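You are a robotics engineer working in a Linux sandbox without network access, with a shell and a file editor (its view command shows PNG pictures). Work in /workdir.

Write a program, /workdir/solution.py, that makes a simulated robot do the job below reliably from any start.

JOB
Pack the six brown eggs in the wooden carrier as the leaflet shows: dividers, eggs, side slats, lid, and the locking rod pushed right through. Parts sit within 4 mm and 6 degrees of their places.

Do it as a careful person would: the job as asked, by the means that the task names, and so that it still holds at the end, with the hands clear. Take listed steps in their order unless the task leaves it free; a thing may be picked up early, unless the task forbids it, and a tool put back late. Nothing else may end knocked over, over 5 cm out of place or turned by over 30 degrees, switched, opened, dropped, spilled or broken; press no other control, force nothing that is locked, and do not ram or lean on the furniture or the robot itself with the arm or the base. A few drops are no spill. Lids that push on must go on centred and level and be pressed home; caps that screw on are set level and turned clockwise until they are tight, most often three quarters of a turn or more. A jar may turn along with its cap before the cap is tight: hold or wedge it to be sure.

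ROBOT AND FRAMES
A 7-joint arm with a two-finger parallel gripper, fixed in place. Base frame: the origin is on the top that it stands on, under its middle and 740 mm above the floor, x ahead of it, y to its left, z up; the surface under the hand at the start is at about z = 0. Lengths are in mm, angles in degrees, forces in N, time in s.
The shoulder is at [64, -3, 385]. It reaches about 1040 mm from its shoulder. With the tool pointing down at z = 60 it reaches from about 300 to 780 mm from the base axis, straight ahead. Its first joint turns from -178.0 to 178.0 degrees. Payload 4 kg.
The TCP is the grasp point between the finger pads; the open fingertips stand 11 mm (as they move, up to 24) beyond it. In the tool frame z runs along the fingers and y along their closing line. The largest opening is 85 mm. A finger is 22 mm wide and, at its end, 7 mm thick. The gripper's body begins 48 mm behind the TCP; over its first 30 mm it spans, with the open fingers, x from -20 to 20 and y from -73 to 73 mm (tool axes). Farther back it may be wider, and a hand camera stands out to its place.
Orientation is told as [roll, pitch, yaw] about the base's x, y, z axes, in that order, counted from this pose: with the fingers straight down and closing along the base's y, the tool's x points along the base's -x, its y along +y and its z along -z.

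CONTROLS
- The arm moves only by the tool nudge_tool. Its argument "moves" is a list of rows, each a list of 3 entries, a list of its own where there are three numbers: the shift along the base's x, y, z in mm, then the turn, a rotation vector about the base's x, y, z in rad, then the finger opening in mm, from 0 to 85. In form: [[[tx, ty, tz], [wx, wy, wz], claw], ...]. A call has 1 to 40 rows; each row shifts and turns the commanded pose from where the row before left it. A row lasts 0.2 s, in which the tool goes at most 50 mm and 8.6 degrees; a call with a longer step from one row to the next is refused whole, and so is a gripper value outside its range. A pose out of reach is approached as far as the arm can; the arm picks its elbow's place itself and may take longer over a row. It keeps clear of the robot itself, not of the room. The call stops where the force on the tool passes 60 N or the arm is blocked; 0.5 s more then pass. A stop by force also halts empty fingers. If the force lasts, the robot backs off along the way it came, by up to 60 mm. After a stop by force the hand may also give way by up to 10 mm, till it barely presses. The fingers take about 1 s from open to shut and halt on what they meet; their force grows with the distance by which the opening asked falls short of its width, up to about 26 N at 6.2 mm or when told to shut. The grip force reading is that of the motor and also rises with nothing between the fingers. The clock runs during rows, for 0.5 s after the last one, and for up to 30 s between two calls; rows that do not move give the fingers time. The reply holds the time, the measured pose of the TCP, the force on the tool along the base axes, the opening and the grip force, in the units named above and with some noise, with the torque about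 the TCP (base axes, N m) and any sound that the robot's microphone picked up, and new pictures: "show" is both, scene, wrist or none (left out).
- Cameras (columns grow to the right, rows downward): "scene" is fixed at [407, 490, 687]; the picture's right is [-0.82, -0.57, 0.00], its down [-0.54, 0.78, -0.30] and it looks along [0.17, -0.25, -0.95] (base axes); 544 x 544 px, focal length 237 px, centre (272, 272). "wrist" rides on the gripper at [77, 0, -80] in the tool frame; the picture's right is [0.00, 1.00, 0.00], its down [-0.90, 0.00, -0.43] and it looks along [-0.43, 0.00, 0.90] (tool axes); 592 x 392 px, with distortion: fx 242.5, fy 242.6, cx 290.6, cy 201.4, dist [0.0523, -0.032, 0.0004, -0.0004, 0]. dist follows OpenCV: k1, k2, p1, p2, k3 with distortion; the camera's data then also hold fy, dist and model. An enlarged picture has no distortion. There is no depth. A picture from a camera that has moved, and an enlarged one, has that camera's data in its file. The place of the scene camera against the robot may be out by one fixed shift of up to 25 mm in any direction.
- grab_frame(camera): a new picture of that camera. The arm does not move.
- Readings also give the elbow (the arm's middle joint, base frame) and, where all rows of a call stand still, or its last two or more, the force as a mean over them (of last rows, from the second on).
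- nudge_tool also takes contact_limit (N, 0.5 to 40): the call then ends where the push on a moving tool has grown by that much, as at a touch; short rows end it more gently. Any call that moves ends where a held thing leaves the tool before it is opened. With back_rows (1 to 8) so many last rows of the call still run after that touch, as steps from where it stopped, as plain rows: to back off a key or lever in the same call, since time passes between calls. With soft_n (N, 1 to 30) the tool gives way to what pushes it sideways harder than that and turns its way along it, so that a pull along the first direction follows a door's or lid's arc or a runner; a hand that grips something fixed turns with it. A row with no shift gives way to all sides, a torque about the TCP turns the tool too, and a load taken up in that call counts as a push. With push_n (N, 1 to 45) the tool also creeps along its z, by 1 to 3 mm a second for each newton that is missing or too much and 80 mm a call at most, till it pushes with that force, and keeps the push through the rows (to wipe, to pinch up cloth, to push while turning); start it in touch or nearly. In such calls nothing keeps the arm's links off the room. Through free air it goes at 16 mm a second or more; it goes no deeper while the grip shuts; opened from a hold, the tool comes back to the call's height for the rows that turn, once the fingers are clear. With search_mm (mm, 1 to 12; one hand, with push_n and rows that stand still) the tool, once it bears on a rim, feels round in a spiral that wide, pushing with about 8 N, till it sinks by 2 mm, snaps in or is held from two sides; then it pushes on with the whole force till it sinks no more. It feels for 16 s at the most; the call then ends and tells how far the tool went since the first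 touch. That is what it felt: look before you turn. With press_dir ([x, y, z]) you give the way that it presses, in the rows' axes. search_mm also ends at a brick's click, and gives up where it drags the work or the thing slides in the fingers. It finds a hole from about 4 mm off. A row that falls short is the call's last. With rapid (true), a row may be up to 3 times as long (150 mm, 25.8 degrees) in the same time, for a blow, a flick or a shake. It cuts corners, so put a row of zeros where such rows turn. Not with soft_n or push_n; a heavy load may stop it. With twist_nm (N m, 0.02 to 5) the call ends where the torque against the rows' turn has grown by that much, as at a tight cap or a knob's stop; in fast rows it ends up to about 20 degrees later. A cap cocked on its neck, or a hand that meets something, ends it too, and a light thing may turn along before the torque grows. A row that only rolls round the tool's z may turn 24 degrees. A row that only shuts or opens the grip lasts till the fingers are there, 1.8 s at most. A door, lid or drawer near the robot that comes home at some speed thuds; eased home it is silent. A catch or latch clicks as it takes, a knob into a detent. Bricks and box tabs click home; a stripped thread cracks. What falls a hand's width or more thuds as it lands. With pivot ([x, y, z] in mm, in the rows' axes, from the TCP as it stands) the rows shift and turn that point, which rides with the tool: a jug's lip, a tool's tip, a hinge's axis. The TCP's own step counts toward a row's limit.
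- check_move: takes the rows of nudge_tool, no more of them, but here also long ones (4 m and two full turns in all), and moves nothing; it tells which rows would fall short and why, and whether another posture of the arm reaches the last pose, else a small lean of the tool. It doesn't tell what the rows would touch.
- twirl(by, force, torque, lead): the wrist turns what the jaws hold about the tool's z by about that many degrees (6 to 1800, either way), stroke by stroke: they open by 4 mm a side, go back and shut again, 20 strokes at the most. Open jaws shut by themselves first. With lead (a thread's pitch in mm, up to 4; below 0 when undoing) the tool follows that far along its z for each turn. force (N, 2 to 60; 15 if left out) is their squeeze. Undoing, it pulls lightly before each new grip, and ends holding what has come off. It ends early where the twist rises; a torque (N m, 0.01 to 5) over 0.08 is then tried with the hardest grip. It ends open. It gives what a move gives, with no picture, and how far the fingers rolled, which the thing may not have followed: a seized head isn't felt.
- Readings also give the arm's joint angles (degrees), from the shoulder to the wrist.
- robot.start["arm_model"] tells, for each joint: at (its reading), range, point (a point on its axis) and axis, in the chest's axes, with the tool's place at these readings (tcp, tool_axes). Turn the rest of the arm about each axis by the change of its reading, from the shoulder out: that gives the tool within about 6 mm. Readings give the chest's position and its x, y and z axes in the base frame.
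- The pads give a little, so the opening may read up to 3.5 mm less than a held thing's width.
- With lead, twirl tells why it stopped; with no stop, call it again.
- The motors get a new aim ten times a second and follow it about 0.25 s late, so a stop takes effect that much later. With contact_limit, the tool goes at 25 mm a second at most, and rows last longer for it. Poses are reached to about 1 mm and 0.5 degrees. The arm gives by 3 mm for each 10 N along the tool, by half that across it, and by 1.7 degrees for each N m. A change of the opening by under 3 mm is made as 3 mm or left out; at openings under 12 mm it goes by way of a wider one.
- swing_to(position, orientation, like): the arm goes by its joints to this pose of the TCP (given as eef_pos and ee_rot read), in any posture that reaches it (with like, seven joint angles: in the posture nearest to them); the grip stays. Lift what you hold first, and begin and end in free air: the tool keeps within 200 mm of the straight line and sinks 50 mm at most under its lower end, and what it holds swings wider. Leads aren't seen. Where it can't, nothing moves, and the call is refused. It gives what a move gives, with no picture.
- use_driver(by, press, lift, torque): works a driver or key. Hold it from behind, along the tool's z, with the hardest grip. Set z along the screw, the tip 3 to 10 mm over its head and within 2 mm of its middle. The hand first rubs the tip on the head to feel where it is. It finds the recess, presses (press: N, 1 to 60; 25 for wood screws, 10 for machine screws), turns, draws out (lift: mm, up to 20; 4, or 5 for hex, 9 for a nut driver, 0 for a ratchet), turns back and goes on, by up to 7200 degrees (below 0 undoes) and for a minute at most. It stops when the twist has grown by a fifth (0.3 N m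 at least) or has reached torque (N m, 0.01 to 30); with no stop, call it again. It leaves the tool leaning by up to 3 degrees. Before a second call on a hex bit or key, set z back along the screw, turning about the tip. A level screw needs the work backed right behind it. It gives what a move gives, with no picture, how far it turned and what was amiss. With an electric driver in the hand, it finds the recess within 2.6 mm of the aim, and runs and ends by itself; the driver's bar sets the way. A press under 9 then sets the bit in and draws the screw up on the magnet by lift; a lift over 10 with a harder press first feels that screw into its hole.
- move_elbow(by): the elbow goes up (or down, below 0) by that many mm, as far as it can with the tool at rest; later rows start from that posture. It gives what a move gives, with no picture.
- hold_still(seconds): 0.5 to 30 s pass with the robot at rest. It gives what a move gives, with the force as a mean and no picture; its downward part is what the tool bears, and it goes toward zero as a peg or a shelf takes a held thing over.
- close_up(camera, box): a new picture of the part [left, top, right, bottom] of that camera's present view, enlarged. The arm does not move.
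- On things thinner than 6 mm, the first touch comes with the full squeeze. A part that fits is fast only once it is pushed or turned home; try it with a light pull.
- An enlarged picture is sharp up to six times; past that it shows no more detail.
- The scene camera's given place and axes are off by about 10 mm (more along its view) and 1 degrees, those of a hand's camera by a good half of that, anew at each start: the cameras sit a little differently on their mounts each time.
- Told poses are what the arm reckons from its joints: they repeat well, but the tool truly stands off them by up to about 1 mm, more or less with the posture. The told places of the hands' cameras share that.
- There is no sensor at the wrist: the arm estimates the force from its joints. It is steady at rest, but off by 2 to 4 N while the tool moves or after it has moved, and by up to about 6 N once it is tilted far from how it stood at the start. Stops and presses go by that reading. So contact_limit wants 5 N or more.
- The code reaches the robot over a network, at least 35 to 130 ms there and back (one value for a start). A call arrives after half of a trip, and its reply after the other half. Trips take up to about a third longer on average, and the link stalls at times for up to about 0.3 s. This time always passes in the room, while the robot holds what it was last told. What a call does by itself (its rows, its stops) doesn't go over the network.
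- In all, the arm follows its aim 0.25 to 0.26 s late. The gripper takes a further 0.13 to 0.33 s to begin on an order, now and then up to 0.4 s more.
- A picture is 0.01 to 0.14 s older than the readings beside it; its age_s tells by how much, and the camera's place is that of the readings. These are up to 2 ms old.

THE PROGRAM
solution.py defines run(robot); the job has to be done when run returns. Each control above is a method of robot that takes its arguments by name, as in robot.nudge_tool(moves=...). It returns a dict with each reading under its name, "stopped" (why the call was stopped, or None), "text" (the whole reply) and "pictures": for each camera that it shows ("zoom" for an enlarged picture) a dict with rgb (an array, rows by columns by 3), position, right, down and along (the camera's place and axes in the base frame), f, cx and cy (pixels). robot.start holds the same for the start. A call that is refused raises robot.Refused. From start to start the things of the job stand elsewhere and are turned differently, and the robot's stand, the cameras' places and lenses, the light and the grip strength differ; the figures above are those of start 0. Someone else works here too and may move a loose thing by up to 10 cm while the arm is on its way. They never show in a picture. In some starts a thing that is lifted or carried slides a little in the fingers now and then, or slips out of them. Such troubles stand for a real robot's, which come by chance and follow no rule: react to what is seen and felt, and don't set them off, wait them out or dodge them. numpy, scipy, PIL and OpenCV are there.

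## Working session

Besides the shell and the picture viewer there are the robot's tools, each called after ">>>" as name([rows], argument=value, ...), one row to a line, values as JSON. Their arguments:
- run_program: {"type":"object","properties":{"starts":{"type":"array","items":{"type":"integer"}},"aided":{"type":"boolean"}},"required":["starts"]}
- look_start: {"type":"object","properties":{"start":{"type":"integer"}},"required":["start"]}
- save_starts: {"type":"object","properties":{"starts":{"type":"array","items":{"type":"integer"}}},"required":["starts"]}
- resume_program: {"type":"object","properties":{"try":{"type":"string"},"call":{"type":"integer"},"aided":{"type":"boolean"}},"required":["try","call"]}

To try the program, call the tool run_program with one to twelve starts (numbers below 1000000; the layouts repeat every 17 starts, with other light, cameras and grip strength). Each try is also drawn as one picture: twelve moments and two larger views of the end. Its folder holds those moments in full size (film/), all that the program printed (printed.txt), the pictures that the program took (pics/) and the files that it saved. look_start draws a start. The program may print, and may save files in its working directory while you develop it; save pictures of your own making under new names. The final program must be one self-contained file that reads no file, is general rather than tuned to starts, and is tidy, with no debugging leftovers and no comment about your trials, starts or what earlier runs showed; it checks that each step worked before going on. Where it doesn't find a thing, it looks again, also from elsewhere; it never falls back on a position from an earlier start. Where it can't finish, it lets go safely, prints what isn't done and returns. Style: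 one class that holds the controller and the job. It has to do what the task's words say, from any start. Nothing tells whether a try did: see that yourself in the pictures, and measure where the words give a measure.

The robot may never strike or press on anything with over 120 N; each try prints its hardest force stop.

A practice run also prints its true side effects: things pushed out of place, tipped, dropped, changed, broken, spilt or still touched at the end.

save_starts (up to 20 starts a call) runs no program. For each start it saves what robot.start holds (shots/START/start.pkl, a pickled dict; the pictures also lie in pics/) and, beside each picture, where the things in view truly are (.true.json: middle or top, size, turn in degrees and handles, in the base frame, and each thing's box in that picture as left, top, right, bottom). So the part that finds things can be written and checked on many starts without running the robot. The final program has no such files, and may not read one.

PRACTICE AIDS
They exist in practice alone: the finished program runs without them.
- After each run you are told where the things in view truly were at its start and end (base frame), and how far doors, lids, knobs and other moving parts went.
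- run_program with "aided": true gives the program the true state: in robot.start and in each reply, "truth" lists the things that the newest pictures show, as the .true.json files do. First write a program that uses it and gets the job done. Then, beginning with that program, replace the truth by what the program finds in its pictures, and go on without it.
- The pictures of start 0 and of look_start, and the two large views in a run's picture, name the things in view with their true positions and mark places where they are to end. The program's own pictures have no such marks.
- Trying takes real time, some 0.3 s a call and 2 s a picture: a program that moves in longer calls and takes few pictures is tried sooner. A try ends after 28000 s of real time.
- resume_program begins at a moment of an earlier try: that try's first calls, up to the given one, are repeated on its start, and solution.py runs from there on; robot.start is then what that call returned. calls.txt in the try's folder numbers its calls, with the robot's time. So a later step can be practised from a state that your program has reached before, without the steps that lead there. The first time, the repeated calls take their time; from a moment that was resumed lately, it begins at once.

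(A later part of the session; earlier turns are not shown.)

```bash
cd /workdir; cat src/1_head.py src/2_motion.py
```

```text
"""Packs six eggs in the wooden carrier: dividers, eggs, side slats, lid and locking rod.

Poses are 4 x 4 matrices in the base frame, in mm. Each part is known by its shape, and is
located by fitting the edges of that shape to pictures of the hand camera.
"""
from contextlib import suppress
from itertools import chain, pairwise, product
from types import SimpleNamespace

import cv2
import numpy as np
from scipy.linalg import block_diag
from scipy.ndimage import maximum_filter, maximum_filter1d
from scipy.optimize import least_squares
from scipy.spatial.transform import Rotation

# Shapes as boxes (x0, x1, y0, y1, z0, z1), each mirrored in x and y; x runs along the part.
BOXES = {
    "carrier": [(-85, 85, -56.5, 56.5, 0, 12.1), (-85, 85, 56.5, 63.8, 0, 41),
                (85, 95, -70, 70, 0, 41), (85, 95, -56.95, 56.95, 41, 72.3),
                (90.8, 95, 56.95, 62.95, 41, 72.3), (85, 95, 62.95, 70, 41, 72.3),
                (85, 95, -20, 20, 72.3, 120), (85, 95, -11.7, 11.7, 120, 128),
                (80, 85, 2.5, 6.5, 12.1, 39)],
    "long": [(-84.5, 84.5, -2, 2, 2, 14), (-82.5, 82.5, -2, 2, 0, 2),
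             (31.5, 84.5, -2, 2, 14, 26), (33, 82.5, -2, 2, 26, 28),
             (-26.5, 26.5, -2, 2, 14, 26), (-25, 25, -2, 2, 26, 28)],
    "short": [(-55, 55, -2, 2, 14, 26), (-53, 53, -2, 2, 26, 28),
              (2.5, 55, -2, 2, 2, 14), (4, 53, -2, 2, 0, 2)],
    "slat": [(-90, 90, -2.5, 2.5, 0, 31)],
    "lid": [(-84.2, 84.2, -21.2, 21.2, 0, 6), (-100, 100, 21.2, 70, 0, 6),
            (-8, 8, -34.7, 34.7, 6, 30)],
    "rack": [(-50, 50, -100, 100, 0, 10), (32, 48, 3, 37, 10, 18),
             (32, 48, 43, 77, 10, 18), (32, 48, 83, 100, 10, 18)],
    "board": [(-110, 110, -70, 70, 0, 14)],
    "egg": [(-20.8, 20.8, -11, 11, -17, 13), (-11, 11, -20.8, 20.8, -17, 13),
            (-16, 16, -16, 16, -23, 20), (-9, 9, -9, 9, -28, 28)],
    "rod": [(-91, 115, -6, 6, -6, 6), (-115, -91, -12, 12, -12, 12)],
    "rod rest": [(-80, 80, -20, 20, 0, 6), (62, 76, -19, 19, 6, 22), (62, 76, 7, 19, 22, 29)],
    "stand": [(-122, 122, -180, 180, 78, 101)],
}
# Each plate's least tilt of the hand and the place of the grip along it.
PLATES = {"long": (12, 3), "short": (22, -15), "slat": (0, 8)}
DIVIDERS, GREEN = ("long", "short"), ("slat", "lid")
NAMES = {"carrier": "carrier", "board": "egg board", "long": "long divider", "short": "short divider", "egg": "egg",
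         "slat": "side slat", "lid": "lid", "rod": "locking rod"}
COUNTS = {"carrier": 1, "rack": 1, "board": 1, "long": 1, "short": 2, "egg": 6, "slat": 2, "lid": 1, "rod": 1}
LEAST_EVIDENCE = {"carrier": 0.5, "rack": 0.53, "board": 0.53, "long": 0.55, "short": 0.55, "egg": 0.55,
                  "slat": 0.55, "lid": 0.5, "rod": 0.6}
# How a thing may lie: the height of its middle, its pitch and roll. The first is how it is laid out.
FALLEN_PLATE = [(4, 0, 90), (22, 0, 90), (46, 0, 90), (75, 0, 90), (40, -24, 90), (40, 24, 90),
                (22, 0, 45), (22, 0, -45), (55, 0, 0)]
RESTS = {"carrier": [(64, 0, 0)], "rack": [(9, 0, 0)], "board": [(7, 0, 0)],
         "long": [(24, 0, 0)] + FALLEN_PLATE, "short": [(24, 0, 0)] + FALLEN_PLATE,
         "slat": [(25.5, 0, 0)] + FALLEN_PLATE, "egg": [(37, 0, 0), (21, 90, 0), (33, 90, 0), (58, 90, 0)],
         "lid": [(15, 0, 0), (50, 0, 0), (87, 0, 0), (130, 0, 0)], "rod": [(28, 0, 0), (9, 2, 0), (88, 0, 0)]}
# To a camera that is not calibrated yet, the carrier may seem to stand higher or lower.
SEEMING_RESTS = [(height, 0, 0) for height in range(28, 101, 9)]
# What the parts are laid out on, and their places there.
HOLDERS = {"long": "rack", "short": "rack", "slat": "rack", "egg": "board"}
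PLACES = {"rack": [(0, y, 10) for y in range(-80, 81, 40)],
          "board": [(x, y, 37) for x in (-75, 0, 75) for y in (-37.5, 37.5)]}
CELLS = [(x, y) for x in (-57.85, 0.0, 57.85) for y in (-28.85, 28.85)]
FLOOR_Z, CELL_WALL_Z, END_WALL_Z, POST_Z, BORE_Z = 12.1, 41.0, 72.3, 128.0, 110.55
KNOB = np.linspace((-111, 0, 0), (-95, 0, 0), 15)
CUP_RADIUS, BORE_RADIUS = 12.45, 6.7
NOTCH_X, GROOVE_Y = 29.0, 59.95
EGG_RADIUS, EGG_HALF, EGG_TAPER, EGG_WAIST, EGG_SEAT_Z = 20.8, 28.0, 0.11, -3.0, 34.7

HAND_DOWN = np.diag([1.0, -1.0, -1.0])
READING_ZERO = np.diag([-1.0, 1.0, -1.0])
# Heights of the TCP that clear the carrier, and the leaflet on its stand.
TRAVEL_Z, SEARCH_Z, SWING_Z = 195.0, 315.0, 370.0
OPEN, ROD_OPENING = 85.0, 25.0


class EggPacker:
    """The robot's controller and the packing job. A step that fails raises RuntimeError."""

    def __init__(self, robot):
        self.robot = robot
        self.blocks = 0
        self.read(robot.start)
        self.command = self.tool.copy()
        self.claw = OPEN
        self.views = robot.start["pictures"]
        self.mount = self.inv(self.tool) @ self.told_camera(self.views["wrist"])
        self.shapes = {kind: self.make_shape(kind) for kind in BOXES}
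        self.hand_points = {}
        self.stand = self.thing("stand", self.pose((0, 55, 0)))
        self.things = [self.stand]
        self.held = None
        self.tiles = []
        self.egg_trim = np.zeros(2)
        self.measure_arm(robot.start)
        self.uncalibrate()

    # ---------------------------------------------------------------- geometry

    @staticmethod
    def pose(position=(0, 0, 0), yaw=0.0, pitch=0.0, roll=0.0):
        out = np.eye(4)
        out[:3, :3] = Rotation.from_euler("ZYX", [yaw, pitch, roll], degrees=True).as_matrix()
        out[:3, 3] = position
        return out

    @staticmethod
    def twist(six):
        """The pose of a shift (mm) and a rotation vector (degrees)."""
        out = np.eye(4)
        out[:3, :3] = Rotation.from_rotvec(six[3:], degrees=True).as_matrix()
        out[:3, 3] = six[:3]
        return out

    @staticmethod
    def turn_of(pose):
        return Rotation.from_matrix(pose[:3, :3]).as_rotvec(degrees=True)

    @staticmethod
    def yaw_of(pose):
        return float(np.degrees(np.arctan2(pose[1, 0], pose[0, 0])))

    @staticmethod
    def lean_of(pose):
        return float(np.degrees(np.arccos(np.clip(pose[2, 2], -1, 1))))

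    @staticmethod
    def inv(pose):
        return np.linalg.inv(pose)

    @staticmethod
    def apply(pose, points):
        return np.asarray(points, float) @ pose[:3, :3].T + pose[:3, 3]

    @staticmethod
    def wrap(angle, period=360.0):
        return (angle + period / 2) % period - period / 2

    def difference(self, start, end):
        """The shift and turn, in start's axes, that lead from start to end."""
        change = self.inv(start) @ end
        return np.array([*change[:3, 3], *self.turn_of(change)])

    def raised(self, pose, by):
        return self.pose((0, 0, by)) @ pose

    def backed(self, tool, by):
        return tool @ self.pose((0, 0, -by))

    def turned(self, pose, turn, about):
        """The pose turned by a rotation vector (degrees) about a point."""
        return self.twist([*about, *turn]) @ self.pose(-np.asarray(about)) @ pose

    @staticmethod
    def turn_between(first, second):
        """The least turn (degrees) that lays one direction on another."""
        return Rotation.align_vectors([second], [first])[0].as_rotvec(degrees=True)

    def hand(self, position, heading, tilt=0.0, roll=0.0):
        """A tool pose: the camera's side faces heading, and the fingers swing that way by tilt."""
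        out = self.pose(position, heading, -tilt, roll)
        out[:3, :3] = out[:3, :3] @ HAND_DOWN
        return out

    # ------------------------------------------------------------------ shapes

    @staticmethod
    def thing(kind, pose):
        """A thing of the scene. Once it is packed, seat is its pose in the carrier."""
        return SimpleNamespace(kind=kind, pose=pose, seat=None)

    def corners_of(self, thing):
        return self.apply(thing.pose, self.shapes[thing.kind].corners)

    def middle_of(self, thing):
        return self.apply(thing.pose, self.shapes[thing.kind].middle)

    @staticmethod
    def mirrored(rows, in_x=True):
        boxes = {(*sorted((sx * x0, sx * x1)), *sorted((sy * y0, sy * y1)), z0, z1)
                 for x0, x1, y0, y1, z0, z1 in rows
                 for sx in ((1, -1) if in_x else (1,)) for sy in (1, -1)}
        return np.array(sorted(boxes), float).reshape(-1, 3, 2)

    @staticmethod
    def box_distance(boxes, points):
        """How far each point is from the nearest box; below 0 inside one."""
        gap = np.maximum(boxes[None, :, :, 0] - points[:, None], points[:, None] - boxes[None, :, :, 1])
        return (np.linalg.norm(np.maximum(gap, 0), axis=2) + np.minimum(gap.max(2), 0)).min(1)

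    @staticmethod
    def behind(boxes, points, eye, margin):
        """Which points the boxes, grown by margin, hide from the eye."""
        ray = (eye - points + 1e-7)[:, None]
        first = (boxes[None, :, :, 0] - margin - points[:, None]) / ray
        second = (boxes[None, :, :, 1] + margin - points[:, None]) / ray
        enter, leave = np.minimum(first, second).max(2), np.maximum(first, second).min(2)
        return ((leave > np.maximum(enter, 0)) & (enter < 1)).any(1)

    @staticmethod
    def circle(centre, radius, axis, count=20):
        angle = (np.arange(count)[:, None] + 0.5) * 2 * np.pi / count
        u, v = np.eye(3)[(axis + 1) % 3], np.eye(3)[(axis + 2) % 3]
        return np.hstack([centre + radius * (np.cos(angle) * u + np.sin(angle) * v),
                          np.cos(angle) * v - np.sin(angle) * u])

    def box_edges(self, boxes, spacing):
        """Rows of point and direction along the outer edges of a union of boxes."""
        rows = []
        for low, high in boxes.transpose(0, 2, 1):
            for axis in range(3):
                count = max(3, int((high - low)[axis] / spacing))
                grid = np.meshgrid((np.arange(count) + 0.7) / (count + 0.4), (0, 1), (0, 1), indexing="ij")
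                shares = np.roll(np.array(grid).T.reshape(-1, 3), axis, 1)
                rows.append(np.hstack([low + shares * (high - low), 0 * shares + np.eye(3)[axis]]))
        rows = np.vstack(rows)
        u, v = np.roll(rows[:, 3:], 1, 1), np.roll(rows[:, 3:], 2, 1)
        filled = sum(self.box_distance(boxes, rows[:, :3] + 0.05 * (a * u + b * v)) < 0
                     for a in (1, -1) for b in (1, -1))
        return rows[filled == 1]

    def make_shape(self, kind):
        """A kind's boxes, its edges, the corners and middle of its bounds, and points inside its body."""
        boxes = self.mirrored(BOXES[kind], in_x=kind != "rod")
        edges = [self.box_edges(boxes, 4.0)]
        if kind == "carrier":
            edges += [self.circle((x, y, FLOOR_Z), CUP_RADIUS, 2) for x, y in CELLS]
            edges += [self.circle((x, 0, BORE_Z), BORE_RADIUS, 0) for x in (-95, -85, 85, 95)]
        low, high = boxes[:, :, 0].min(0), boxes[:, :, 1].max(0)
        random = np.random.default_rng(0)
        cloud = random.uniform(low, high, (5000, 3))
        return SimpleNamespace(boxes=boxes, edges=random.permutation(np.vstack(edges)), high=high,
                               corners=np.array(list(product(*zip(low, high)))), middle=(low + high) / 2,
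                               body=cloud[self.box_distance(boxes, cloud) < (-5 if kind == "egg" else -1.5)][:200])

    @staticmethod
    def limb(height, radius, slope, eye):
        """The outline of a body turned about z, as seen from the eye."""
        cosine = (radius + slope * (eye[2] - height)) / max(np.hypot(*eye[:2]), 1e-6)
        rows = []
        for side in (1, -1):
            angle = np.arctan2(eye[1], eye[0]) + side * np.arccos(np.clip(cosine, -1, 1))
            points = np.column_stack([radius * np.cos(angle), radius * np.sin(angle), height])
            along = np.cross(np.column_stack([np.cos(angle), np.sin(angle), -slope]), eye - points)
            rows.append(np.hstack([points, along / np.linalg.norm(along, axis=1)[:, None]])[abs(cosine) < 1])
        return np.vstack(rows)

    def rod_outline(self, eye):
        x = np.arange(-109.5, 115, 3.0)
        radius = np.where(x < -91, 12.0, np.interp(x, [109, 115], [6, 4]))
        sides = self.limb(x, radius, np.where(x > 109, -1 / 3, 0), np.roll(eye, -1))
        rows = [sides[:, [2, 0, 1, 5, 3, 4]]]
        for place, size, facing in ((115, 4, 1), (-91, 12, 1), (-115, 9.3, -1)):
            rim = self.circle((place, 0, 0), size, 0, 28)
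            near_side = rim[:, 1:3] @ eye[1:] > size ** 2
            rows.append(rim[near_side | (facing * (eye[0] - place) > 0)])
        return np.vstack(rows)

    @staticmethod
    def egg_outline(eye, count=72):
        def surface(unit):
            bulge = EGG_RADIUS * (1 - EGG_TAPER * unit[..., 2:])
            return np.concatenate([bulge * unit[..., :2], EGG_HALF * unit[..., 2:]], axis=-1)

        ahead = eye / np.linalg.norm(eye)
        u, v = np.linalg.svd(ahead[None])[2][1:]
        around = np.linspace(0, 2 * np.pi, count, endpoint=False)[:, None, None]
        rise = np.linspace(-0.7, 0.9, 65)[None, :, None]
        outward = np.cos(around) * u + np.sin(around) * v
        stretch = np.array([EGG_RADIUS, EGG_RADIUS, EGG_HALF])
        unit = (np.cos(rise) * outward + np.sin(rise) * ahead) / stretch
        points = surface(unit / np.linalg.norm(unit, axis=2, keepdims=True))
        spread = (points * outward).sum(2) / ((eye - points) @ ahead)
        rim = points[np.arange(count), spread.argmax(1)]
        along = np.roll(rim, 1, 0) - np.roll(rim, -1, 0)
        return np.hstack([rim, along / np.linalg.norm(along, axis=1)[:, None]])

    def outline(self, kind, eye, most=2000, rim=False):
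        """The edges of a shape that an eye, given in the shape's own frame, can see; or only those of its rim."""
        if kind == "egg":
            return self.egg_outline(eye)
        if kind == "rod":
            return self.rod_outline(eye)
        shape = self.shapes[kind]
        edges = shape.edges[:most]
        edges = edges[~self.behind(shape.boxes, edges[:, :3], eye, -0.02)]
        if rim or kind in GREEN:
            return edges[~self.behind(shape.boxes, edges[:, :3], 2 * edges[:, :3] - eye, -0.02)]
        return edges

    @staticmethod
    def tip_length(opening):
        """How far the fingertips stand beyond the TCP."""
        return 11 + 0.93 * (np.sqrt(57.15 ** 2 - (opening / 2 - 4.9) ** 2) - 43.0)

    def hand_boxes(self, opening):
        half, tip = opening / 2, self.tip_length(opening)
        return self.mirrored([
            (-11, 11, half, half + 7.5, tip - 18, tip), (-11, 11, half, half + 14, tip - 34, tip - 18),
            (-14, 14, half, half + 34, tip - 46, tip - 34), (-20, 20, half, half + 40, -48, tip - 46),
            (-20, 20, -45, 45, -78, -48), (-14, 14, 45, min(65 + half / 3, 74), -78, -48),
            (-38, 38, -38, 38, -170, -78), (-48, 48, -48, 48, -330, -170),
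            (-58, -38, -15, 15, -122, -72),
            (65, 100, -13, 13, -109, -74), (38, 85, -46, 46, -170, -138)], in_x=False)

    def gap(self, points, without=None):
        """The least distance, up to 20 mm, between these points and the known things."""
        least = 20.0
        for thing in self.things:
            shape, local = self.shapes[thing.kind], self.apply(self.inv(thing.pose), points)
            near = (np.abs(local - shape.middle) < shape.high - shape.middle + max(least, 0)).all(1)
            if thing is not without and near.any():
                least = min(least, self.box_distance(shape.boxes, local[near]).min())
        return least

    def clearance(self, tool, opening, without=None):
        """The least distance between the hand at that pose and the table or a known thing."""
        opening = round(opening)
        if opening not in self.hand_points:
            boxes = self.hand_boxes(opening)
            grid = np.vstack([list(product(*[np.linspace(*ends, int(np.ptp(ends) / 9) + 2) for ends in box]))
                              for box in boxes])
            skin = grid[self.box_distance(boxes, grid) > -0.1]
            self.hand_points[opening] = np.vstack([self.box_edges(boxes, 4.0)[:, :3], skin])
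        points = self.apply(tool, self.hand_points[opening])
        return min(points[:, 2].min(), self.gap(points, without))

    # ------------------------------------------------------------------ motion

    def measure_arm(self, start):
        model = start["arm_model"]
        joints = np.array(model["point"]) + start["chest position"]
        self.shoulder = np.array([*joints[0, :2], joints[1, 2]])
        self.hand_length = np.linalg.norm(np.array(model["tcp"]) - model["point"][5])
        self.joint_limits = np.array(model["range"])[:, 1]
        self.links = upper, fore = np.linalg.norm(joints[[3, 5]] - joints[[1, 3]], axis=1)
        folded = np.sqrt(upper ** 2 + fore ** 2 + 2 * upper * fore * np.cos(np.radians(self.joint_limits[3])))
        self.wrist_range = (folded + 10, upper + fore - 14)

    def told_pose(self, position, angles):
        tool = self.pose(position, *angles[::-1])
        tool[:3, :3] = tool[:3, :3] @ READING_ZERO
        return tool

    def read(self, reply):
        self.tool = self.told_pose(reply["eef_pos"], reply["ee_rot"])
        self.width, self.squeeze = float(reply["width"]), float(reply["grasp_force"])
        self.joints = np.array(reply["joint angles"], float)
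        self.stopped = reply["stopped"]
        self.blocks += "blocked" in str(self.stopped)

    def wrist_of(self, tool):
        return tool[:3, 3] - self.hand_length * tool[:3, 2] - self.shoulder

    def bearing_of(self, point):
        return float(np.degrees(np.arctan2(point[1] - self.shoulder[1], point[0] - self.shoulder[0])))

    def arm_coordinates(self, tool):
        """The wrist's bearing and radius, the TCP's height, and the hand's heading, tilt and roll."""
        wrist = self.wrist_of(tool)
        bearing = np.degrees(np.arctan2(wrist[1], wrist[0]))
        heading, pitch, roll = Rotation.from_matrix(tool[:3, :3] @ HAND_DOWN).as_euler("ZYX", degrees=True)
        return np.array([bearing, np.hypot(*wrist[:2]), tool[2, 3],
                         bearing + self.wrap(heading - bearing), -pitch, roll])

    def from_arm_coordinates(self, coordinates):
        bearing, radius, height, *angles = coordinates
        tool = self.hand((0, 0, height), *angles)
        outward = np.array([np.cos(np.radians(bearing)), np.sin(np.radians(bearing))])
        tool[:2, 3] = self.shoulder[:2] + radius * outward + self.hand_length * tool[:2, 2]
        return tool

    def posture(self, tool):
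        """The joint angles that give this pose with the elbow up and the wrist least twisted."""
        wrist, (upper, fore) = self.wrist_of(tool), self.links
        span, bearing = np.linalg.norm(wrist), np.arctan2(wrist[1], wrist[0])
        elbow = np.arccos(np.clip((span ** 2 - upper ** 2 - fore ** 2) / (2 * upper * fore), -1, 1))
        shoulder = np.arccos(wrist[2] / span) - np.arctan2(fore * np.sin(elbow), upper + fore * np.cos(elbow))
        forearm = Rotation.from_euler("ZY", [bearing, shoulder + elbow])
        first, bend, last = (forearm.inv() * Rotation.from_matrix(tool[:3, :3])).as_euler("ZYZ", degrees=True)
        wrists = self.wrap(np.array([(-first, bend, 180 - last), (180 - first, -bend, -last)]))
        strain = np.abs(wrists[:, 0] - self.joints[4] / 3) + 1000 * (np.abs(wrists[:, ::2]).max(1) > 150)
        return np.array([*np.degrees([bearing, shoulder, 0, elbow]), *wrists[strain.argmin()]])

    def reachable(self, tool):
        joints = self.posture(tool)
        within_limits = joints[1] > -2 and (np.abs(joints) < self.joint_limits - (25, 10, 0, 0, 25, 5, 25)).all()
        return within_limits and self.wrist_range[0] < np.linalg.norm(self.wrist_of(tool)) < self.wrist_range[1]

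    def free(self, tool, opening, part, room=0.5):
        """Whether the hand has reach and room at that pose, and on its way in."""
        return (self.reachable(tool) and self.reachable(self.raised(tool, 35))
                and all(self.clearance(self.backed(tool, by), opening, part) > room for by in (0, 30)))

    def send(self, poses, **options):
        """Commands the poses, a row each. Tells whether the arm went all the way."""
        for first in range(0, len(poses), 40):
            rows = []
            for pose in poses[first:first + 40]:
                # The robot rounds each row, so the rest is carried on to the next.
                shift = (pose[:3, 3] - self.command[:3, 3]).round(1)
                turn = np.radians(self.turn_of(pose @ self.inv(self.command))).round(3)
                rows.append([shift.tolist(), turn.tolist(), float(self.claw)])
                self.command = self.pose(shift) @ self.turned(self.command, np.degrees(turn), self.command[:3, 3])
            self.read(self.robot.nudge_tool(moves=rows, **options))
            if self.stopped or np.linalg.norm(self.tool[:3, 3] - self.command[:3, 3]) > 6:
                self.command = self.tool.copy()
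                return False
        return True

    def line(self, start, end, step):
        shift, turn = end[:3, 3] - start[:3, 3], self.turn_of(self.inv(start) @ end)
        count = int(max(np.linalg.norm(shift) / step, np.linalg.norm(turn) / 6)) + 1
        return [self.pose(shift * share) @ start @ self.twist([0, 0, 0, *(turn * share)])
                for share in np.arange(1, count + 1) / count]

    def arc(self, start, end):
        """Stations on a way round the robot's base, so close that the tool hardly sags between them."""
        first, last = self.arm_coordinates(start), self.arm_coordinates(end)
        poses = [self.from_arm_coordinates(first + share * (last - first)) for share in np.linspace(0, 1, 25)]
        swept = np.abs(np.diff([self.posture(pose)[:6] for pose in poses], axis=0)).max(1).cumsum()
        stations = np.searchsorted(swept, np.linspace(0, swept[-1], int(swept[-1] / 25) + 2)[1:-1])
        return [poses[k + 1] for k in np.unique(stations)] + [end]

    def move(self, target, step=20.0, **options):
        return self.send(self.line(self.command, target, step) + [target], **options)

    def reach(self, target, step=20.0, **options):
        """Moves to a pose that has to be reached. An arm that was pressing on something needs a second go."""
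        for _ in range(2):
            if self.send(self.line(self.command, target, step) + [target] * 2, **options):
                return
            if self.stopped:
                break
        raise RuntimeError(f"the arm did not get to {target[:3, 3].round()} ({self.stopped})")

    def ease_down(self, depth, sway):
        """Lowers the tool until it touches, swaying to and fro over the first few millimetres."""
        way = [self.pose(np.sin(k * np.pi / 4) * sway - (0, 0, k / 4)) @ self.command for k in range(25)]
        self.send(way + self.line(way[-1], self.raised(way[0], -depth), 4), contact_limit=9)

    def swing_like(self, target, joints):
        position = target[:3, 3].round(1)
        angles = Rotation.from_matrix(target[:3, :3] @ READING_ZERO).as_euler("xyz", degrees=True).round(1)
        self.read(self.robot.swing_to(position=position.tolist(), orientation=angles.tolist(), like=joints.tolist()))
        self.command = self.tool.copy() if self.stopped else self.told_pose(position, angles)
        return not self.stopped

    def turn_wrist_over(self, twist):
        """Twists the forearm to that angle with the hand in line with it, which hardly moves a held thing."""
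        rise = TRAVEL_Z + 50 + self.hand_length - (self.shoulder + self.wrist_of(self.command))[2]
        high = self.within_reach(self.raised(self.command, rise))
        arm = self.posture(high)[:4]
        forearm = self.pose(yaw=arm[0], pitch=arm[1] + arm[3])[:3, 2]
        straight = self.turned(high, self.turn_between(high[:3, 2], forearm), self.shoulder + self.wrist_of(high))
        return self.move(high) and all(
            self.swing_like(straight, np.array([*arm, angle, 0, self.wrap(self.joints[4] + self.joints[6] - angle)]))
            for angle in (self.joints[4], twist))

    def swing(self, target):
        """Goes to a pose in free air by the joints, which keeps the elbow up and clear of the room."""
        joints = self.posture(target)
        with suppress(self.robot.Refused):
            return self.swing_like(target, joints)
        with suppress(self.robot.Refused):
            if abs(joints[4] - self.joints[4]) > 90:
                return self.turn_wrist_over(joints[4]) and self.swing_like(target, joints)
        return self.move(target)

    def within_reach(self, tool):
        """The pose, moved toward the robot as the arm's length demands, or away so that it does not lean back."""
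        coordinates, rise, (upper, fore) = self.arm_coordinates(tool), self.wrist_of(tool)[2], self.links
        nearest, farthest = np.square(self.wrist_range) - rise ** 2
        limits = max(nearest, fore ** 2 - (rise - upper) ** 2), farthest
        coordinates[1] = np.clip(coordinates[1], *np.sqrt(np.maximum(limits, 0)))
        return self.from_arm_coordinates(coordinates)

    def overhead(self, tool, height):
        """The pose raised to at least that height, or more if the hand lies on its side."""
        rise = height + 80 * max(0.0, 2 * abs(tool[2, 1]) - 1) - tool[2, 3]
        return self.within_reach(self.raised(tool, rise)) if rise > 1 else tool

    def travel(self, target):
        """Goes up, across and down to the target; to or from a search, high enough to clear what is not known."""
        start, end = self.overhead(self.command, TRAVEL_Z), self.overhead(target, TRAVEL_Z)
        corners = [start, end]
        if max(start[2, 3], end[2, 3]) > SEARCH_Z - 10:
            corners[1:1] = self.overhead(start, SEARCH_Z - 10), self.overhead(end, SEARCH_Z - 10)
        stations = (pose for here, there in pairwise(corners) if here is not there for pose in self.arc(here, there))
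        if not ((start is self.command or self.move(start)) and all(map(self.swing, stations))):
            raise RuntimeError(f"the arm was stopped on its way ({self.stopped})")
        if end is not target:
            self.reach(target)

    def grip(self, opening):
        self.claw = opening
        self.send([self.command] * 3)

    def grip_gently(self):
        """Shuts the fingers by steps, until they hold an egg firmly but not hard enough to crack it."""
        while self.claw > 24 and self.width - self.claw < (7 if self.squeeze < 17 else 2.5):
            self.grip(self.claw - 3.1)

    def settle(self, target, points, tolerance, tries=14):
        """Approaches the target anew until points that ride with the tool are where they should be.

        The tolerance is in mm along the hand's heading, across it, and upward.
        """
        axes = self.pose(yaw=self.yaw_of(target))[:3, :3]
        wanted = self.apply(target, points)
        aim = target
        self.move(aim, 10)
        for attempt in range(tries):
            error = (self.apply(self.tool, points) - wanted) @ axes / tolerance
            if np.abs(error).max() < 1 + 0.04 * attempt:
                break
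            turn = self.turn_of(self.inv(self.tool) @ target)
            askew = np.abs(error - error.mean(0)).max() > 0.6
            shift = -axes @ (error.mean(0) * tolerance)
            aim = self.pose(0.35 * shift) @ aim @ self.twist([0, 0, 0, *(0.35 * turn * askew)])
            side = (-1) ** attempt * (1.2 + 0.13 * (attempt % 5))
            away = self.pose((side, side, 1.3)) @ aim @ self.twist([0, 0, 0, 0, 0, 0.7 * side * askew])
            self.send([away, aim, aim])
        return (self.apply(self.tool, points) - wanted) @ axes
```

```bash
cd /workdir; sed -n 1,420p src/5_job.py
```

```text
    # ---------------------------------------------------------------- handling

    def refine(self, thing, shots, spread, span, least=0.45):
        """Fits a thing to the pictures and keeps the result if enough of its edges were found."""
        pose, support = self.fit(thing, shots, spread, span)
        if support >= least:
            thing.pose = pose
        return support >= least

    def set_carrier(self, pose):
        self.carrier.pose = pose
        for thing in self.things:
            if thing.seat is not None:
                thing.pose = pose @ thing.seat

    def see_carrier(self, shots, play=4):
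        """Measures the carrier, and tells whether it was seen.

        Half of its edges still fit when it has slid along one of its sides, so a poor fit is tried from nearby too.
        """
        known, spread = self.carrier.pose, (play, play, 0.3, 0.03, 0.03, play / 5)
        pose, support = self.fit(self.carrier, shots, spread, 1.5 * play)
        seen, fits = support >= 0.45, []
        for by, way in product((-24, -18, -12, -6, 6, 12, 18, 24), np.eye(3)[:2]) if support < 0.62 else ():
            self.set_carrier(known @ self.pose(by * way))
            fits.append(self.fit(self.carrier, shots, (4, 4, 0.3, 0.03, 0.03, 2), 6))
        other, better = max(fits, key=lambda each: each[1], default=(None, 0))
        if better > max(0.6, support + 0.1):
            pose, seen = other, True
        self.set_carrier(self.pose((*pose[:2, 3], 0), self.yaw_of(pose)) if seen else known)
        return seen

    def study_carrier(self):
        """Finds the carrier, with its x pointing away from the robot, and calibrates both cameras on it."""
        sides = [(-45, 330, 5, 0), (-135, 260, -5, 0), (-90, 240, 15, 120), (-90, 240, 15, -120),
                 (45, 260, 0, 0), (0, 200, 15, 0)]
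        last_seen = []
        for attempt in range(5):
            self.carrier = self.find("carrier", last_seen)
            bearing = self.bearing_of(self.carrier.pose[:3, 3])
            yaw = bearing + self.wrap(self.yaw_of(self.carrier.pose) - bearing, 180)
            self.set_carrier(self.pose((*self.carrier.pose[:2, 3], 0), yaw))
            if self.calibrate([self.look_at(self.carrier, yaw + turn, *view) for turn, *view in sides]):
                self.travel(self.from_arm_coordinates((bearing - 25 * attempt, 300, 340, bearing, 0, 0)))
                if self.calibrate_scene() and self.see_carrier([self.look_at(self.carrier, yaw, 250)], 1):
                    return
            last_seen = [self.middle_of(self.carrier)]
            self.forget([self.carrier])
            self.uncalibrate()
        raise RuntimeError("the cameras could not be calibrated on the carrier")

    def find_carrier(self):
        """Finds the carrier again after it has been moved; by its lid, once that is on."""
        packed = [self.carrier] + [thing for thing in self.things if thing.seat is not None]
        mark = next((thing for thing in packed if thing.kind == "lid"), self.carrier)
        self.forget(packed)
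        try:
            found = self.find(mark.kind, [self.middle_of(mark)])
        finally:
            self.things += packed
        self.forget([found])
        yaw = self.yaw_of(self.carrier.pose)
        yaw += self.wrap(self.yaw_of(found.pose) - yaw, 180)
        self.set_carrier(self.pose((*found.pose[:2, 3], 0), yaw))

    def check_carrier(self):
        """Looks whether the carrier still stands where it did, and else finds it again."""
        shots = [self.look_at(self.carrier, self.yaw_of(self.carrier.pose), 280), self.scene_shot(self.carrier)]
        if not self.see_carrier(shots, 8):
            self.find_carrier()

    def resting_spread(self, part, play):
        """The spread for a part that may have been pushed about on what it rests on."""
        upright = np.abs(part.pose[2, :3]) > 0.7
        return (*np.where(upright, 0.5, play), *np.where(upright, play / 2, 0.1))

    def approach(self, part, grasp, opening, spread=None):
        """Comes near a part in two stages, measuring it at each. grasp is the tool's pose in the part's frame."""
        self.grip(opening)
        for above, go in ((100, self.travel), (20, self.reach)):
            tool = self.backed(part.pose @ grasp, 30)
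            go(self.within_reach(self.raised(tool, above)))
            shot = self.shoot(self.corners_of(part))
            if not self.refine(part, [shot], spread or self.resting_spread(part, 4), 2 + above / 16):
                raise RuntimeError("it is no longer where it was")

    def take(self, part, tool, thickness):
        """Comes down on a part from just above it and grips it."""
        opening = self.claw
        self.settle(self.backed(tool, 22), [(0, 0, 42)], (1, 0.4, 0.8))
        self.move(self.backed(self.command, -22), 8, contact_limit=10)
        if np.linalg.norm((self.tool - tool)[:3, 3]) > 3.5:
            raise RuntimeError("the fingers met something on their way to it")
        if part.kind == "egg" or self.lean_of(part.pose) > 45:
            self.settle(tool, [(0, 0, 20)], (0.8, 0.3, 0.5))
        if part.kind in PLATES and thickness > 20 and self.depth_beside(part, tool) < 2:
            self.feel_ground(part)
        if part.kind == "egg":
            self.grip(thickness - 6)
            self.grip_gently()
        else:
            self.grip(max(0.0, thickness - 9))
        if not max(2.0, thickness - 4.5) < self.width < 1.15 * thickness + 2:
            self.grip(opening)
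            raise RuntimeError("the fingers missed it")
        part.in_hand, part.origin, self.held = self.inv(self.tool) @ part.pose, part.pose, part
        self.square_held()

    def depth_beside(self, plate, tool):
        """How far the fingertips reach past the middle plane of a plate that lies between them edge to edge."""
        tips = [(side, 0, self.tip_length(self.width)) for side in (-11, 11)]
        return (self.apply(self.inv(plate.pose) @ tool, tips)[:, 1] * np.sign(plate.pose[:3, 1] @ tool[:3, 2])).max()

    def feel_ground(self, plate):
        """Lowers the fingertips to the ground beside a flat plate, which also tells how high the plate lies."""
        if not self.move(self.backed(self.command, -9), 0.6, contact_limit=6):
            self.move(self.backed(self.command, 0.3))
            plate.pose = self.raised(plate.pose, 2 - self.depth_beside(plate, self.tool))

    def holding(self):
        return self.held is not None and self.width > self.claw + 1.5

    def square_held(self):
        """The pads centre what they hold, and lay its faces along their own."""
        part = self.held
        if part.kind != "egg":
            across = part.in_hand[:3, np.abs(part.in_hand[1, :3]).argmax()]
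            part.in_hand = self.turned(part.in_hand, self.turn_between(across, (0, np.sign(across[1]), 0)), (0, 0, 15))
        part.in_hand[1, 3] -= self.apply(part.in_hand, self.shapes[part.kind].middle)[1]

    def lift(self, by):
        self.reach(self.raised(self.command, by), 8)

    def let_go(self, opening):
        if self.held:
            self.held.pose = self.tool @ self.held.in_hand
        self.held = None
        self.grip(opening)
        self.move(self.backed(self.command, 40), 10)

    def farthest_shift(self, part, pose):
        corners = self.shapes[part.kind].corners
        return np.linalg.norm(self.apply(pose, corners) - self.apply(part.pose, corners), axis=1).max()

    def edge_on(self, tool):
        """Whether the scene camera lies in the plane of the finger pads, and so cannot see a plate slide."""
        ray = tool[:3, 3] - self.views["scene"]["position"]
        return self.held.kind in PLATES and abs(ray @ tool[:3, 1]) < 0.22 * np.linalg.norm(ray)

    def held_shots(self, zoom):
        """Pictures of these points of the held part, of the carrier, and of the whole part."""
        part = self.held
        if not self.holding():
            raise RuntimeError("it has slipped from the fingers")
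        self.square_held()
        return [self.shoot(self.apply(self.tool @ part.in_hand, zoom)),
                self.shoot(self.corners_of(self.carrier), "scene" if part.kind == "rod" else "wrist"),
                self.scene_shot(part)]

    def shows_carrier(self, shot):
        """Whether enough of the carrier is in the picture and not hidden by the hand."""
        return len(self.visible_edges(self.carrier, self.carrier.pose, shot)) > 40

    def see_held(self, zoom):
        """Measures the carrier and the held part anew. Tells whether either has moved."""
        part = self.held
        if part.kind == "egg":
            self.grip_gently()
        shots = self.held_shots(zoom)
        if part.kind == "rod":
            if self.shows_carrier(shots[1]):
                self.see_carrier(shots)
        elif not self.see_carrier(shots):
            self.find_carrier()
            return True
        before = part.pose
        if not self.edge_on(self.tool):
            across = np.abs(part.in_hand[1, :3]) > 0.7
            between_pads = (*np.where(across, 0.3, 12), *np.where(across, 10, 0.05))
            spread = (3, 1, 3, 8, 8, 0.01) if part.kind == "egg" else between_pads
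            unmoved = self.fit(part, shots, (0.5, 0.5, 0.5, 0.2, 0.2, 0.2), 1.6)[1]
            pose, support = self.fit(part, shots, spread, 1.3 * max(spread[:3]))
            if max(support, unmoved) < 0.4:
                raise RuntimeError("it is not to be seen in the hand")
            if part.kind in ("egg", "rod") or self.farthest_shift(part, pose) > 2.5 and support > unmoved:
                part.pose = pose
        if part.kind in PLATES:
            self.refine(part, shots[:2], (4, 0.3, 0.05, 0.02, 0.02, 0.02), 5, 0.3)
        elif part.kind == "lid":
            self.refine(part, shots[:2], (1, 1, 0.5, 0.5, 0.5, 0.3), 3, 0.3)
        part.in_hand = self.inv(self.tool) @ part.pose
        return self.farthest_shift(part, before) > (5 if part.kind == "egg" else 2.5)

    def over(self, seat, by=0.0):
        """The tool pose that holds the part so far above a seat in the carrier."""
        return self.raised(self.carrier.pose @ seat @ self.inv(self.held.in_hand), by)

    def bring(self, seat, by, zoom):
        """Carries the held part to hover above its seat, until it is seen to lie still in the fingers."""
        for _ in range(6):
            if np.linalg.norm((self.over(seat, by) - self.tool)[:3, 3]) > 40 or self.edge_on(self.tool):
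                high = self.overhead(self.over(seat), TRAVEL_Z)
                turns = [self.turned(high, (0, 0, turn), high[:3, 3]) for turn in (0, 25, -25, 45, -45)]
                shown = next((tool for tool in turns if self.reachable(tool) and not self.edge_on(tool)), turns[0])
                self.travel(shown)
                if self.see_held(zoom):
                    continue
                if shown is not turns[0]:
                    self.travel(high)
            seated = self.over(seat, 3)
            if not self.reachable(seated) or self.clearance(seated, self.width, self.held) < 0.5:
                raise RuntimeError("it lies too far askew in the fingers")
            self.reach(self.over(seat, by), contact_limit=10)
            if not self.see_held(zoom):
                return
        raise RuntimeError("it keeps sliding in the fingers")

    def is_seated(self, part, seat):
        """Whether a part lies in its seat, either way round."""
        place = self.carrier.pose @ seat
        if part.kind == "egg":
            return np.linalg.norm((part.pose - place)[:3, 3]) < 3.5 and self.lean_of(part.pose) < 3.5
        return min(self.farthest_shift(part, place @ self.pose(yaw=turn)) for turn in (0, 180)) < 4

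    def check_seated(self, part, seat):
        """Looks whether a part that has been let go lies in its seat."""
        shots = [self.look_at(self.carrier, self.yaw_of(self.tool), 250), self.scene_shot(self.carrier)]
        self.see_carrier(shots)
        part.pose = self.carrier.pose @ seat
        if not self.refine(part, shots, (3, 3, 3, 1, 1, 1), 4) or not self.is_seated(part, seat):
            raise RuntimeError("it is not in its place")

    # ------------------------------------------------------------------ plates

    def plate_grasps(self, plate, seat):
        """The grips on a plate's upper edge that leave room for the hand at its seat, the best first."""
        tilt, offset = PLATES[plate.kind]
        half, _, height = self.shapes[plate.kind].high
        options = sorted(product(range(-21, 31, 3), range(-54, 55, 6)), key=lambda o: abs(o[0] - 1) + abs(o[1]) * 2)
        grasps = [self.backed(self.hand((offset + shift, 0, height - 17), 0, tilt + lean), self.tip_length(4))
                  for lean, shift in options if abs(offset + shift) < half - 12]
        return [grasp for grasp in grasps if self.free(self.carrier.pose @ seat @ grasp, 5, plate)]

    def plate_hold(self, plate, pose, grasps):
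        """The first of the grips to be had on a plate at that pose, with the pose turned to suit it; else None."""
        if pose[2, 2] <= -0.1:
            return None
        holds = ((pose @ self.pose(yaw=turn), grasp) for grasp in grasps for turn in (0, 180))
        return next((hold for hold in holds if self.free(hold[0] @ hold[1], 24, plate, 1.5)), None)

    def fallen_plate_grips(self, plate, pose):
        """The grips, each with its width, for which there is room on a fallen plate at that pose."""
        shape = self.shapes[plate.kind]
        places = [along for along in (0, 15, -15, 30, -30, 45, -45, 70, -70) if abs(along) < shape.high[0] - 9]
        options = product((0, -10, 10, -20, 20), (7, -1), places, (90, -90, 180, 0), (0, 180))
        for tilt, depth, along, roll, heading in options:
            width = shape.high[2] if roll % 180 else 4.5
            tips = self.pose(shape.middle, roll=roll) @ self.hand((along, 0, abs(tilt) / 5.3 - depth), heading, tilt)
            grasp = self.backed(tips, self.tip_length(width))
            if (pose @ grasp)[2, 2] < -0.5 and self.free(pose @ grasp, width + 7, plate, 1.5):
                yield grasp, width

    def flat_at(self, plate, point):
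        """The plate's pose if it lay level on its face, with its middle at that point."""
        level = self.pose(point, self.yaw_of(plate.pose), 0, np.copysign(90, plate.pose[2, 1]))
        return level @ self.pose(-self.shapes[plate.kind].middle)

    def laid_flat(self, plate, shift):
        """How a plate would lie, flat on what is under it, after that shift."""
        shape, point = self.shapes[plate.kind], self.middle_of(plate) + shift
        for point[2] in np.arange(shape.high[1], point[2] + 12)[::-1]:
            if self.gap(self.apply(self.flat_at(plate, point), shape.body), plate) < 2.5:
                break
        return self.flat_at(plate, point)

    def drag(self, plate):
        """Draws a fallen plate to where there is room to grip it, with the fingertips pressing lightly on it."""
        shape, yaw = self.shapes[plate.kind], self.yaw_of(plate.pose)
        above = self.apply(self.raised(plate.pose, 6), shape.body)
        shifts = [length * self.pose(yaw=yaw + turn)[:3, 0]
                  for length in (12, 25, 38, 55, 80) for turn in range(0, 360, 45)]
        shifts = [each for each in shifts if all(self.gap(above + k * each / 8, plate) > -0.5 for k in range(2, 9))]
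        useful = (each for each in shifts if any(self.fallen_plate_grips(plate, self.laid_flat(plate, each))))
        outward = self.pose(yaw=self.bearing_of(self.middle_of(plate)))[:3, 0]
        roomy = sorted(shifts, key=lambda each: -self.gap(above + each, plate) - each @ outward / 5)
        for shift in chain(useful, roomy):
            for tilt, along, turn in product((0, -15, 15, -30), (0, 15, -15, 30, -30), (90, -90, 0, 180)):
                tips = self.hand(self.apply(plate.pose, shape.middle + (along, 0, 0)), yaw + turn, tilt)
                tool = self.raised(self.backed(tips, self.tip_length(20)), 4 + abs(tilt) / 5)
                if all(self.free(self.pose(share * shift) @ tool, 20, plate, 0) for share in (0, 0.5, 1)):
                    self.grip(20)
                    self.travel(self.raised(tool, 30))
                    self.move(self.raised(tool, -4), 2, contact_limit=6)
                    self.move(self.pose(shift * (1 + 4 / np.linalg.norm(shift))) @ self.command, 1.5, push_n=7)
                    self.move(self.raised(self.command, 40))
                    return

    def lay_on_post(self, plate, grasps):
        """Lays a fallen plate on top of a post of the carrier, where the fingers can get at its faces."""
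        middle, (x, y, height) = self.shapes[plate.kind].middle, self.middle_of(plate)
        if height < 4.5:
            plate.pose = self.flat_at(plate, (x, y, self.shapes[plate.kind].high[1]))
        elif abs(plate.pose[2, 2]) < 0.2:
            level = self.pose(middle, roll=np.degrees(np.arctan(plate.pose[2, 2] / plate.pose[2, 1])))
            plate.pose = plate.pose @ level @ self.pose(-middle)
        side = self.bearing_of(self.carrier.pose[:3, 3]) - self.yaw_of(self.carrier.pose)
        rests = [self.pose((x, 0, POST_Z + 2.2), side + turn, 0, 90) @ self.pose(-middle)
                 for turn in (-25, -10, -40, 5, -55) for x in (90, -90)]
        seats = [rest @ self.pose(yaw=turn) for rest in rests
                 if self.plate_hold(plate, self.carrier.pose @ rest, grasps) for turn in (0, 180)]
        plan = next(((grasp, width, seat) for grasp, width in self.fallen_plate_grips(plate, plate.pose)
                     for seat in seats if self.free(self.carrier.pose @ seat @ grasp, width + 7, plate, 0)), None)
        if plan is None:
            self.drag(plate)
            raise RuntimeError("it lay where the fingers could not get at it")
        grasp, width, seat = plan
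        self.approach(plate, grasp, width + 7)
        try:
            self.take(plate, plate.pose @ grasp, width)
        except RuntimeError:
            self.let_go(width + 7)
            self.drag(plate)
            raise
        self.lift(40)
        self.bring(seat, 10, self.shapes[plate.kind].corners)
        self.settle(self.over(seat, 3), [self.apply(plate.in_hand, middle)], (0.7, 0.7, 0.7))
        self.move(self.raised(self.command, -4), 1, contact_limit=8)
        self.let_go(width + 7)
        plate.pose = self.carrier.pose @ seat
        shot = self.look_at(plate, self.yaw_of(self.tool), 220)
        if not self.refine(plate, [shot], self.resting_spread(plate, 6), 8):
            raise RuntimeError("it did not stay on the post")

    def place_plate(self, plate, seat):
        half, _, height = self.shapes[plate.kind].high
        if plate.kind == "slat" and self.lean_of(plate.pose) > 90:
            plate.pose = plate.pose @ self.pose((0, 0, height), roll=180)
        grasps = self.plate_grasps(plate, seat)
        hold = self.plate_hold(plate, plate.pose, grasps)
        if hold is None:
            self.lay_on_post(plate, grasps)
            hold = self.plate_hold(plate, plate.pose, grasps)
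        if hold is None:
            raise RuntimeError("it is out of reach")
        plate.pose, grasp = hold
        self.approach(plate, grasp, 24)
        self.take(plate, plate.pose @ grasp, 4.5)
        self.reach(self.pose(25 * plate.pose[2, 2] * plate.pose[:3, 2] + (0, 0, 15)) @ self.command, 8)
        zoom = [(25, 0, height), (half + 8, 0, height), (half + 8, 0, -10)]
        mouth = (END_WALL_Z if plate.kind == "slat" else CELL_WALL_Z) - seat[2, 3]
        for attempt in range(4):
            self.bring(seat, mouth + 8, zoom)
            if plate.kind == "slat":
                entered = self.enter_slat(seat, 0.4 + 0.45 * attempt) and not self.see_held(zoom)
                bottom = self.over(seat, -1)
            else:
                ends = self.apply(plate.in_hand, [(-half, 0, 0), (half, 0, 0)])
                self.settle(self.over(seat, mouth + 2), ends, (0.4, 0.3, 1))
                entered, bottom = True, self.raised(self.command, -mouth - 3.5)
            if entered:
                self.move(bottom, 3, contact_limit=10)
                if self.tool[2, 3] < self.over(seat, 5)[2, 3]:
                    self.let_go(14)
                    return self.check_seated(plate, seat)
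            self.lift(max(0, self.over(seat, mouth + 18)[2, 3] - self.command[2, 3]))
        raise RuntimeError("it does not go into its slots")

    def enter_slat(self, seat, sweep):
        """Eases the slat's square ends into their grooves: first the end that the camera sees, then the other."""
        def entering(depth, along, across, turn):
            end = self.pose((90 + along, across, END_WALL_Z - CELL_WALL_Z - depth), turn, 2)
            return self.over(seat @ end @ self.pose((-90, 0, 0)))

        start = entering(-2, -1.5, 0, 0)
        self.settle(start, self.apply(self.held.in_hand, [(-90, 0, 0), (90, 0, 0)]), (0.6, 0.4, 1))
        way = [entering(k / 7 - 1, -1.5, sweep * np.sin(k * np.pi / 4), 0) for k in range(37)]
        for k in range(51):
            along, turn = sweep * np.sin(k * np.pi / np.array([11, 5])) * (0.7, 0.8)
            way.append(entering(4.5 + k / 8, 0.5 + along, 0, turn))
        return self.send(way + self.line(way[-1], entering(13, 0, 0, 0), 1), contact_limit=14)

    # -------------------------------------------------------------------- eggs

    def egg_grasp(self, egg, heading, tilt, roll=0.0):
        """The tool pose for a grip above the egg's waist, so that the fingertips stay over the walls of its cell."""
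        height = 8.4 + 7 * np.sin(np.radians(abs(tilt))) + 18 * np.sin(np.radians(abs(roll)))
        tool = self.hand(self.apply(egg.pose, (0, 0, height)), heading, tilt, roll)
        return tool @ self.pose((tilt / 6, 0, -self.tip_length(41)))

    def upright_egg(self, egg, heading):
        """Sets the egg's x, which is free, to face that heading."""
        level = self.pose(egg.pose[:3, 3], heading)
        egg.pose = self.turned(level, self.turn_between((0, 0, 1), egg.pose[:3, 2]), level[:3, 3])

    def place_egg(self, egg, seat):
        cell = (self.carrier.pose @ seat)[:3, 3]
        if np.linalg.norm(egg.pose[:3, 3] - cell) > 8 or self.lean_of(egg.pose) > 25:
            self.fetch_egg(egg, seat)
        for _ in range(6):
            if not self.held:
                self.regrip_egg(egg)
            self.seat_egg(seat)
            released = egg.pose
            if self.see_eggs([egg]) or self.lean_of(egg.pose) > 25:
                raise RuntimeError("it did not stay upright in its cell")
            # An egg that is let go beside the middle of its cup rolls there: the next is aimed that way.
            rolled = (egg.pose - released)[:3, 2] @ self.carrier.pose[:3, :2]
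            self.egg_trim = np.clip(self.egg_trim + 6 * np.clip(rolled, -0.06, 0.06), -1, 1)
            if self.is_seated(egg, seat):
                return
        raise RuntimeError("it keeps leaning in its cell")

    def see_eggs(self, eggs):
        """Measures eggs in their cells from three slanting sides. Gives those that were not to be seen."""
        shots = []
        for turn, tilt in ((-15, -5), (-90, -15), (-160, -5)):
            self.see_carrier([self.look_at(self.carrier, self.yaw_of(self.carrier.pose) + turn, 260, tilt)])
            shots.append([self.shoot(self.corners_of(egg)) for egg in eggs])
        shots.append([self.scene_shot(egg) for egg in eggs])
        return [egg for egg, *views in zip(eggs, *shots) if not self.refine(egg, views, (3, 3, 1, 12, 12, 0.01), 5)]
```

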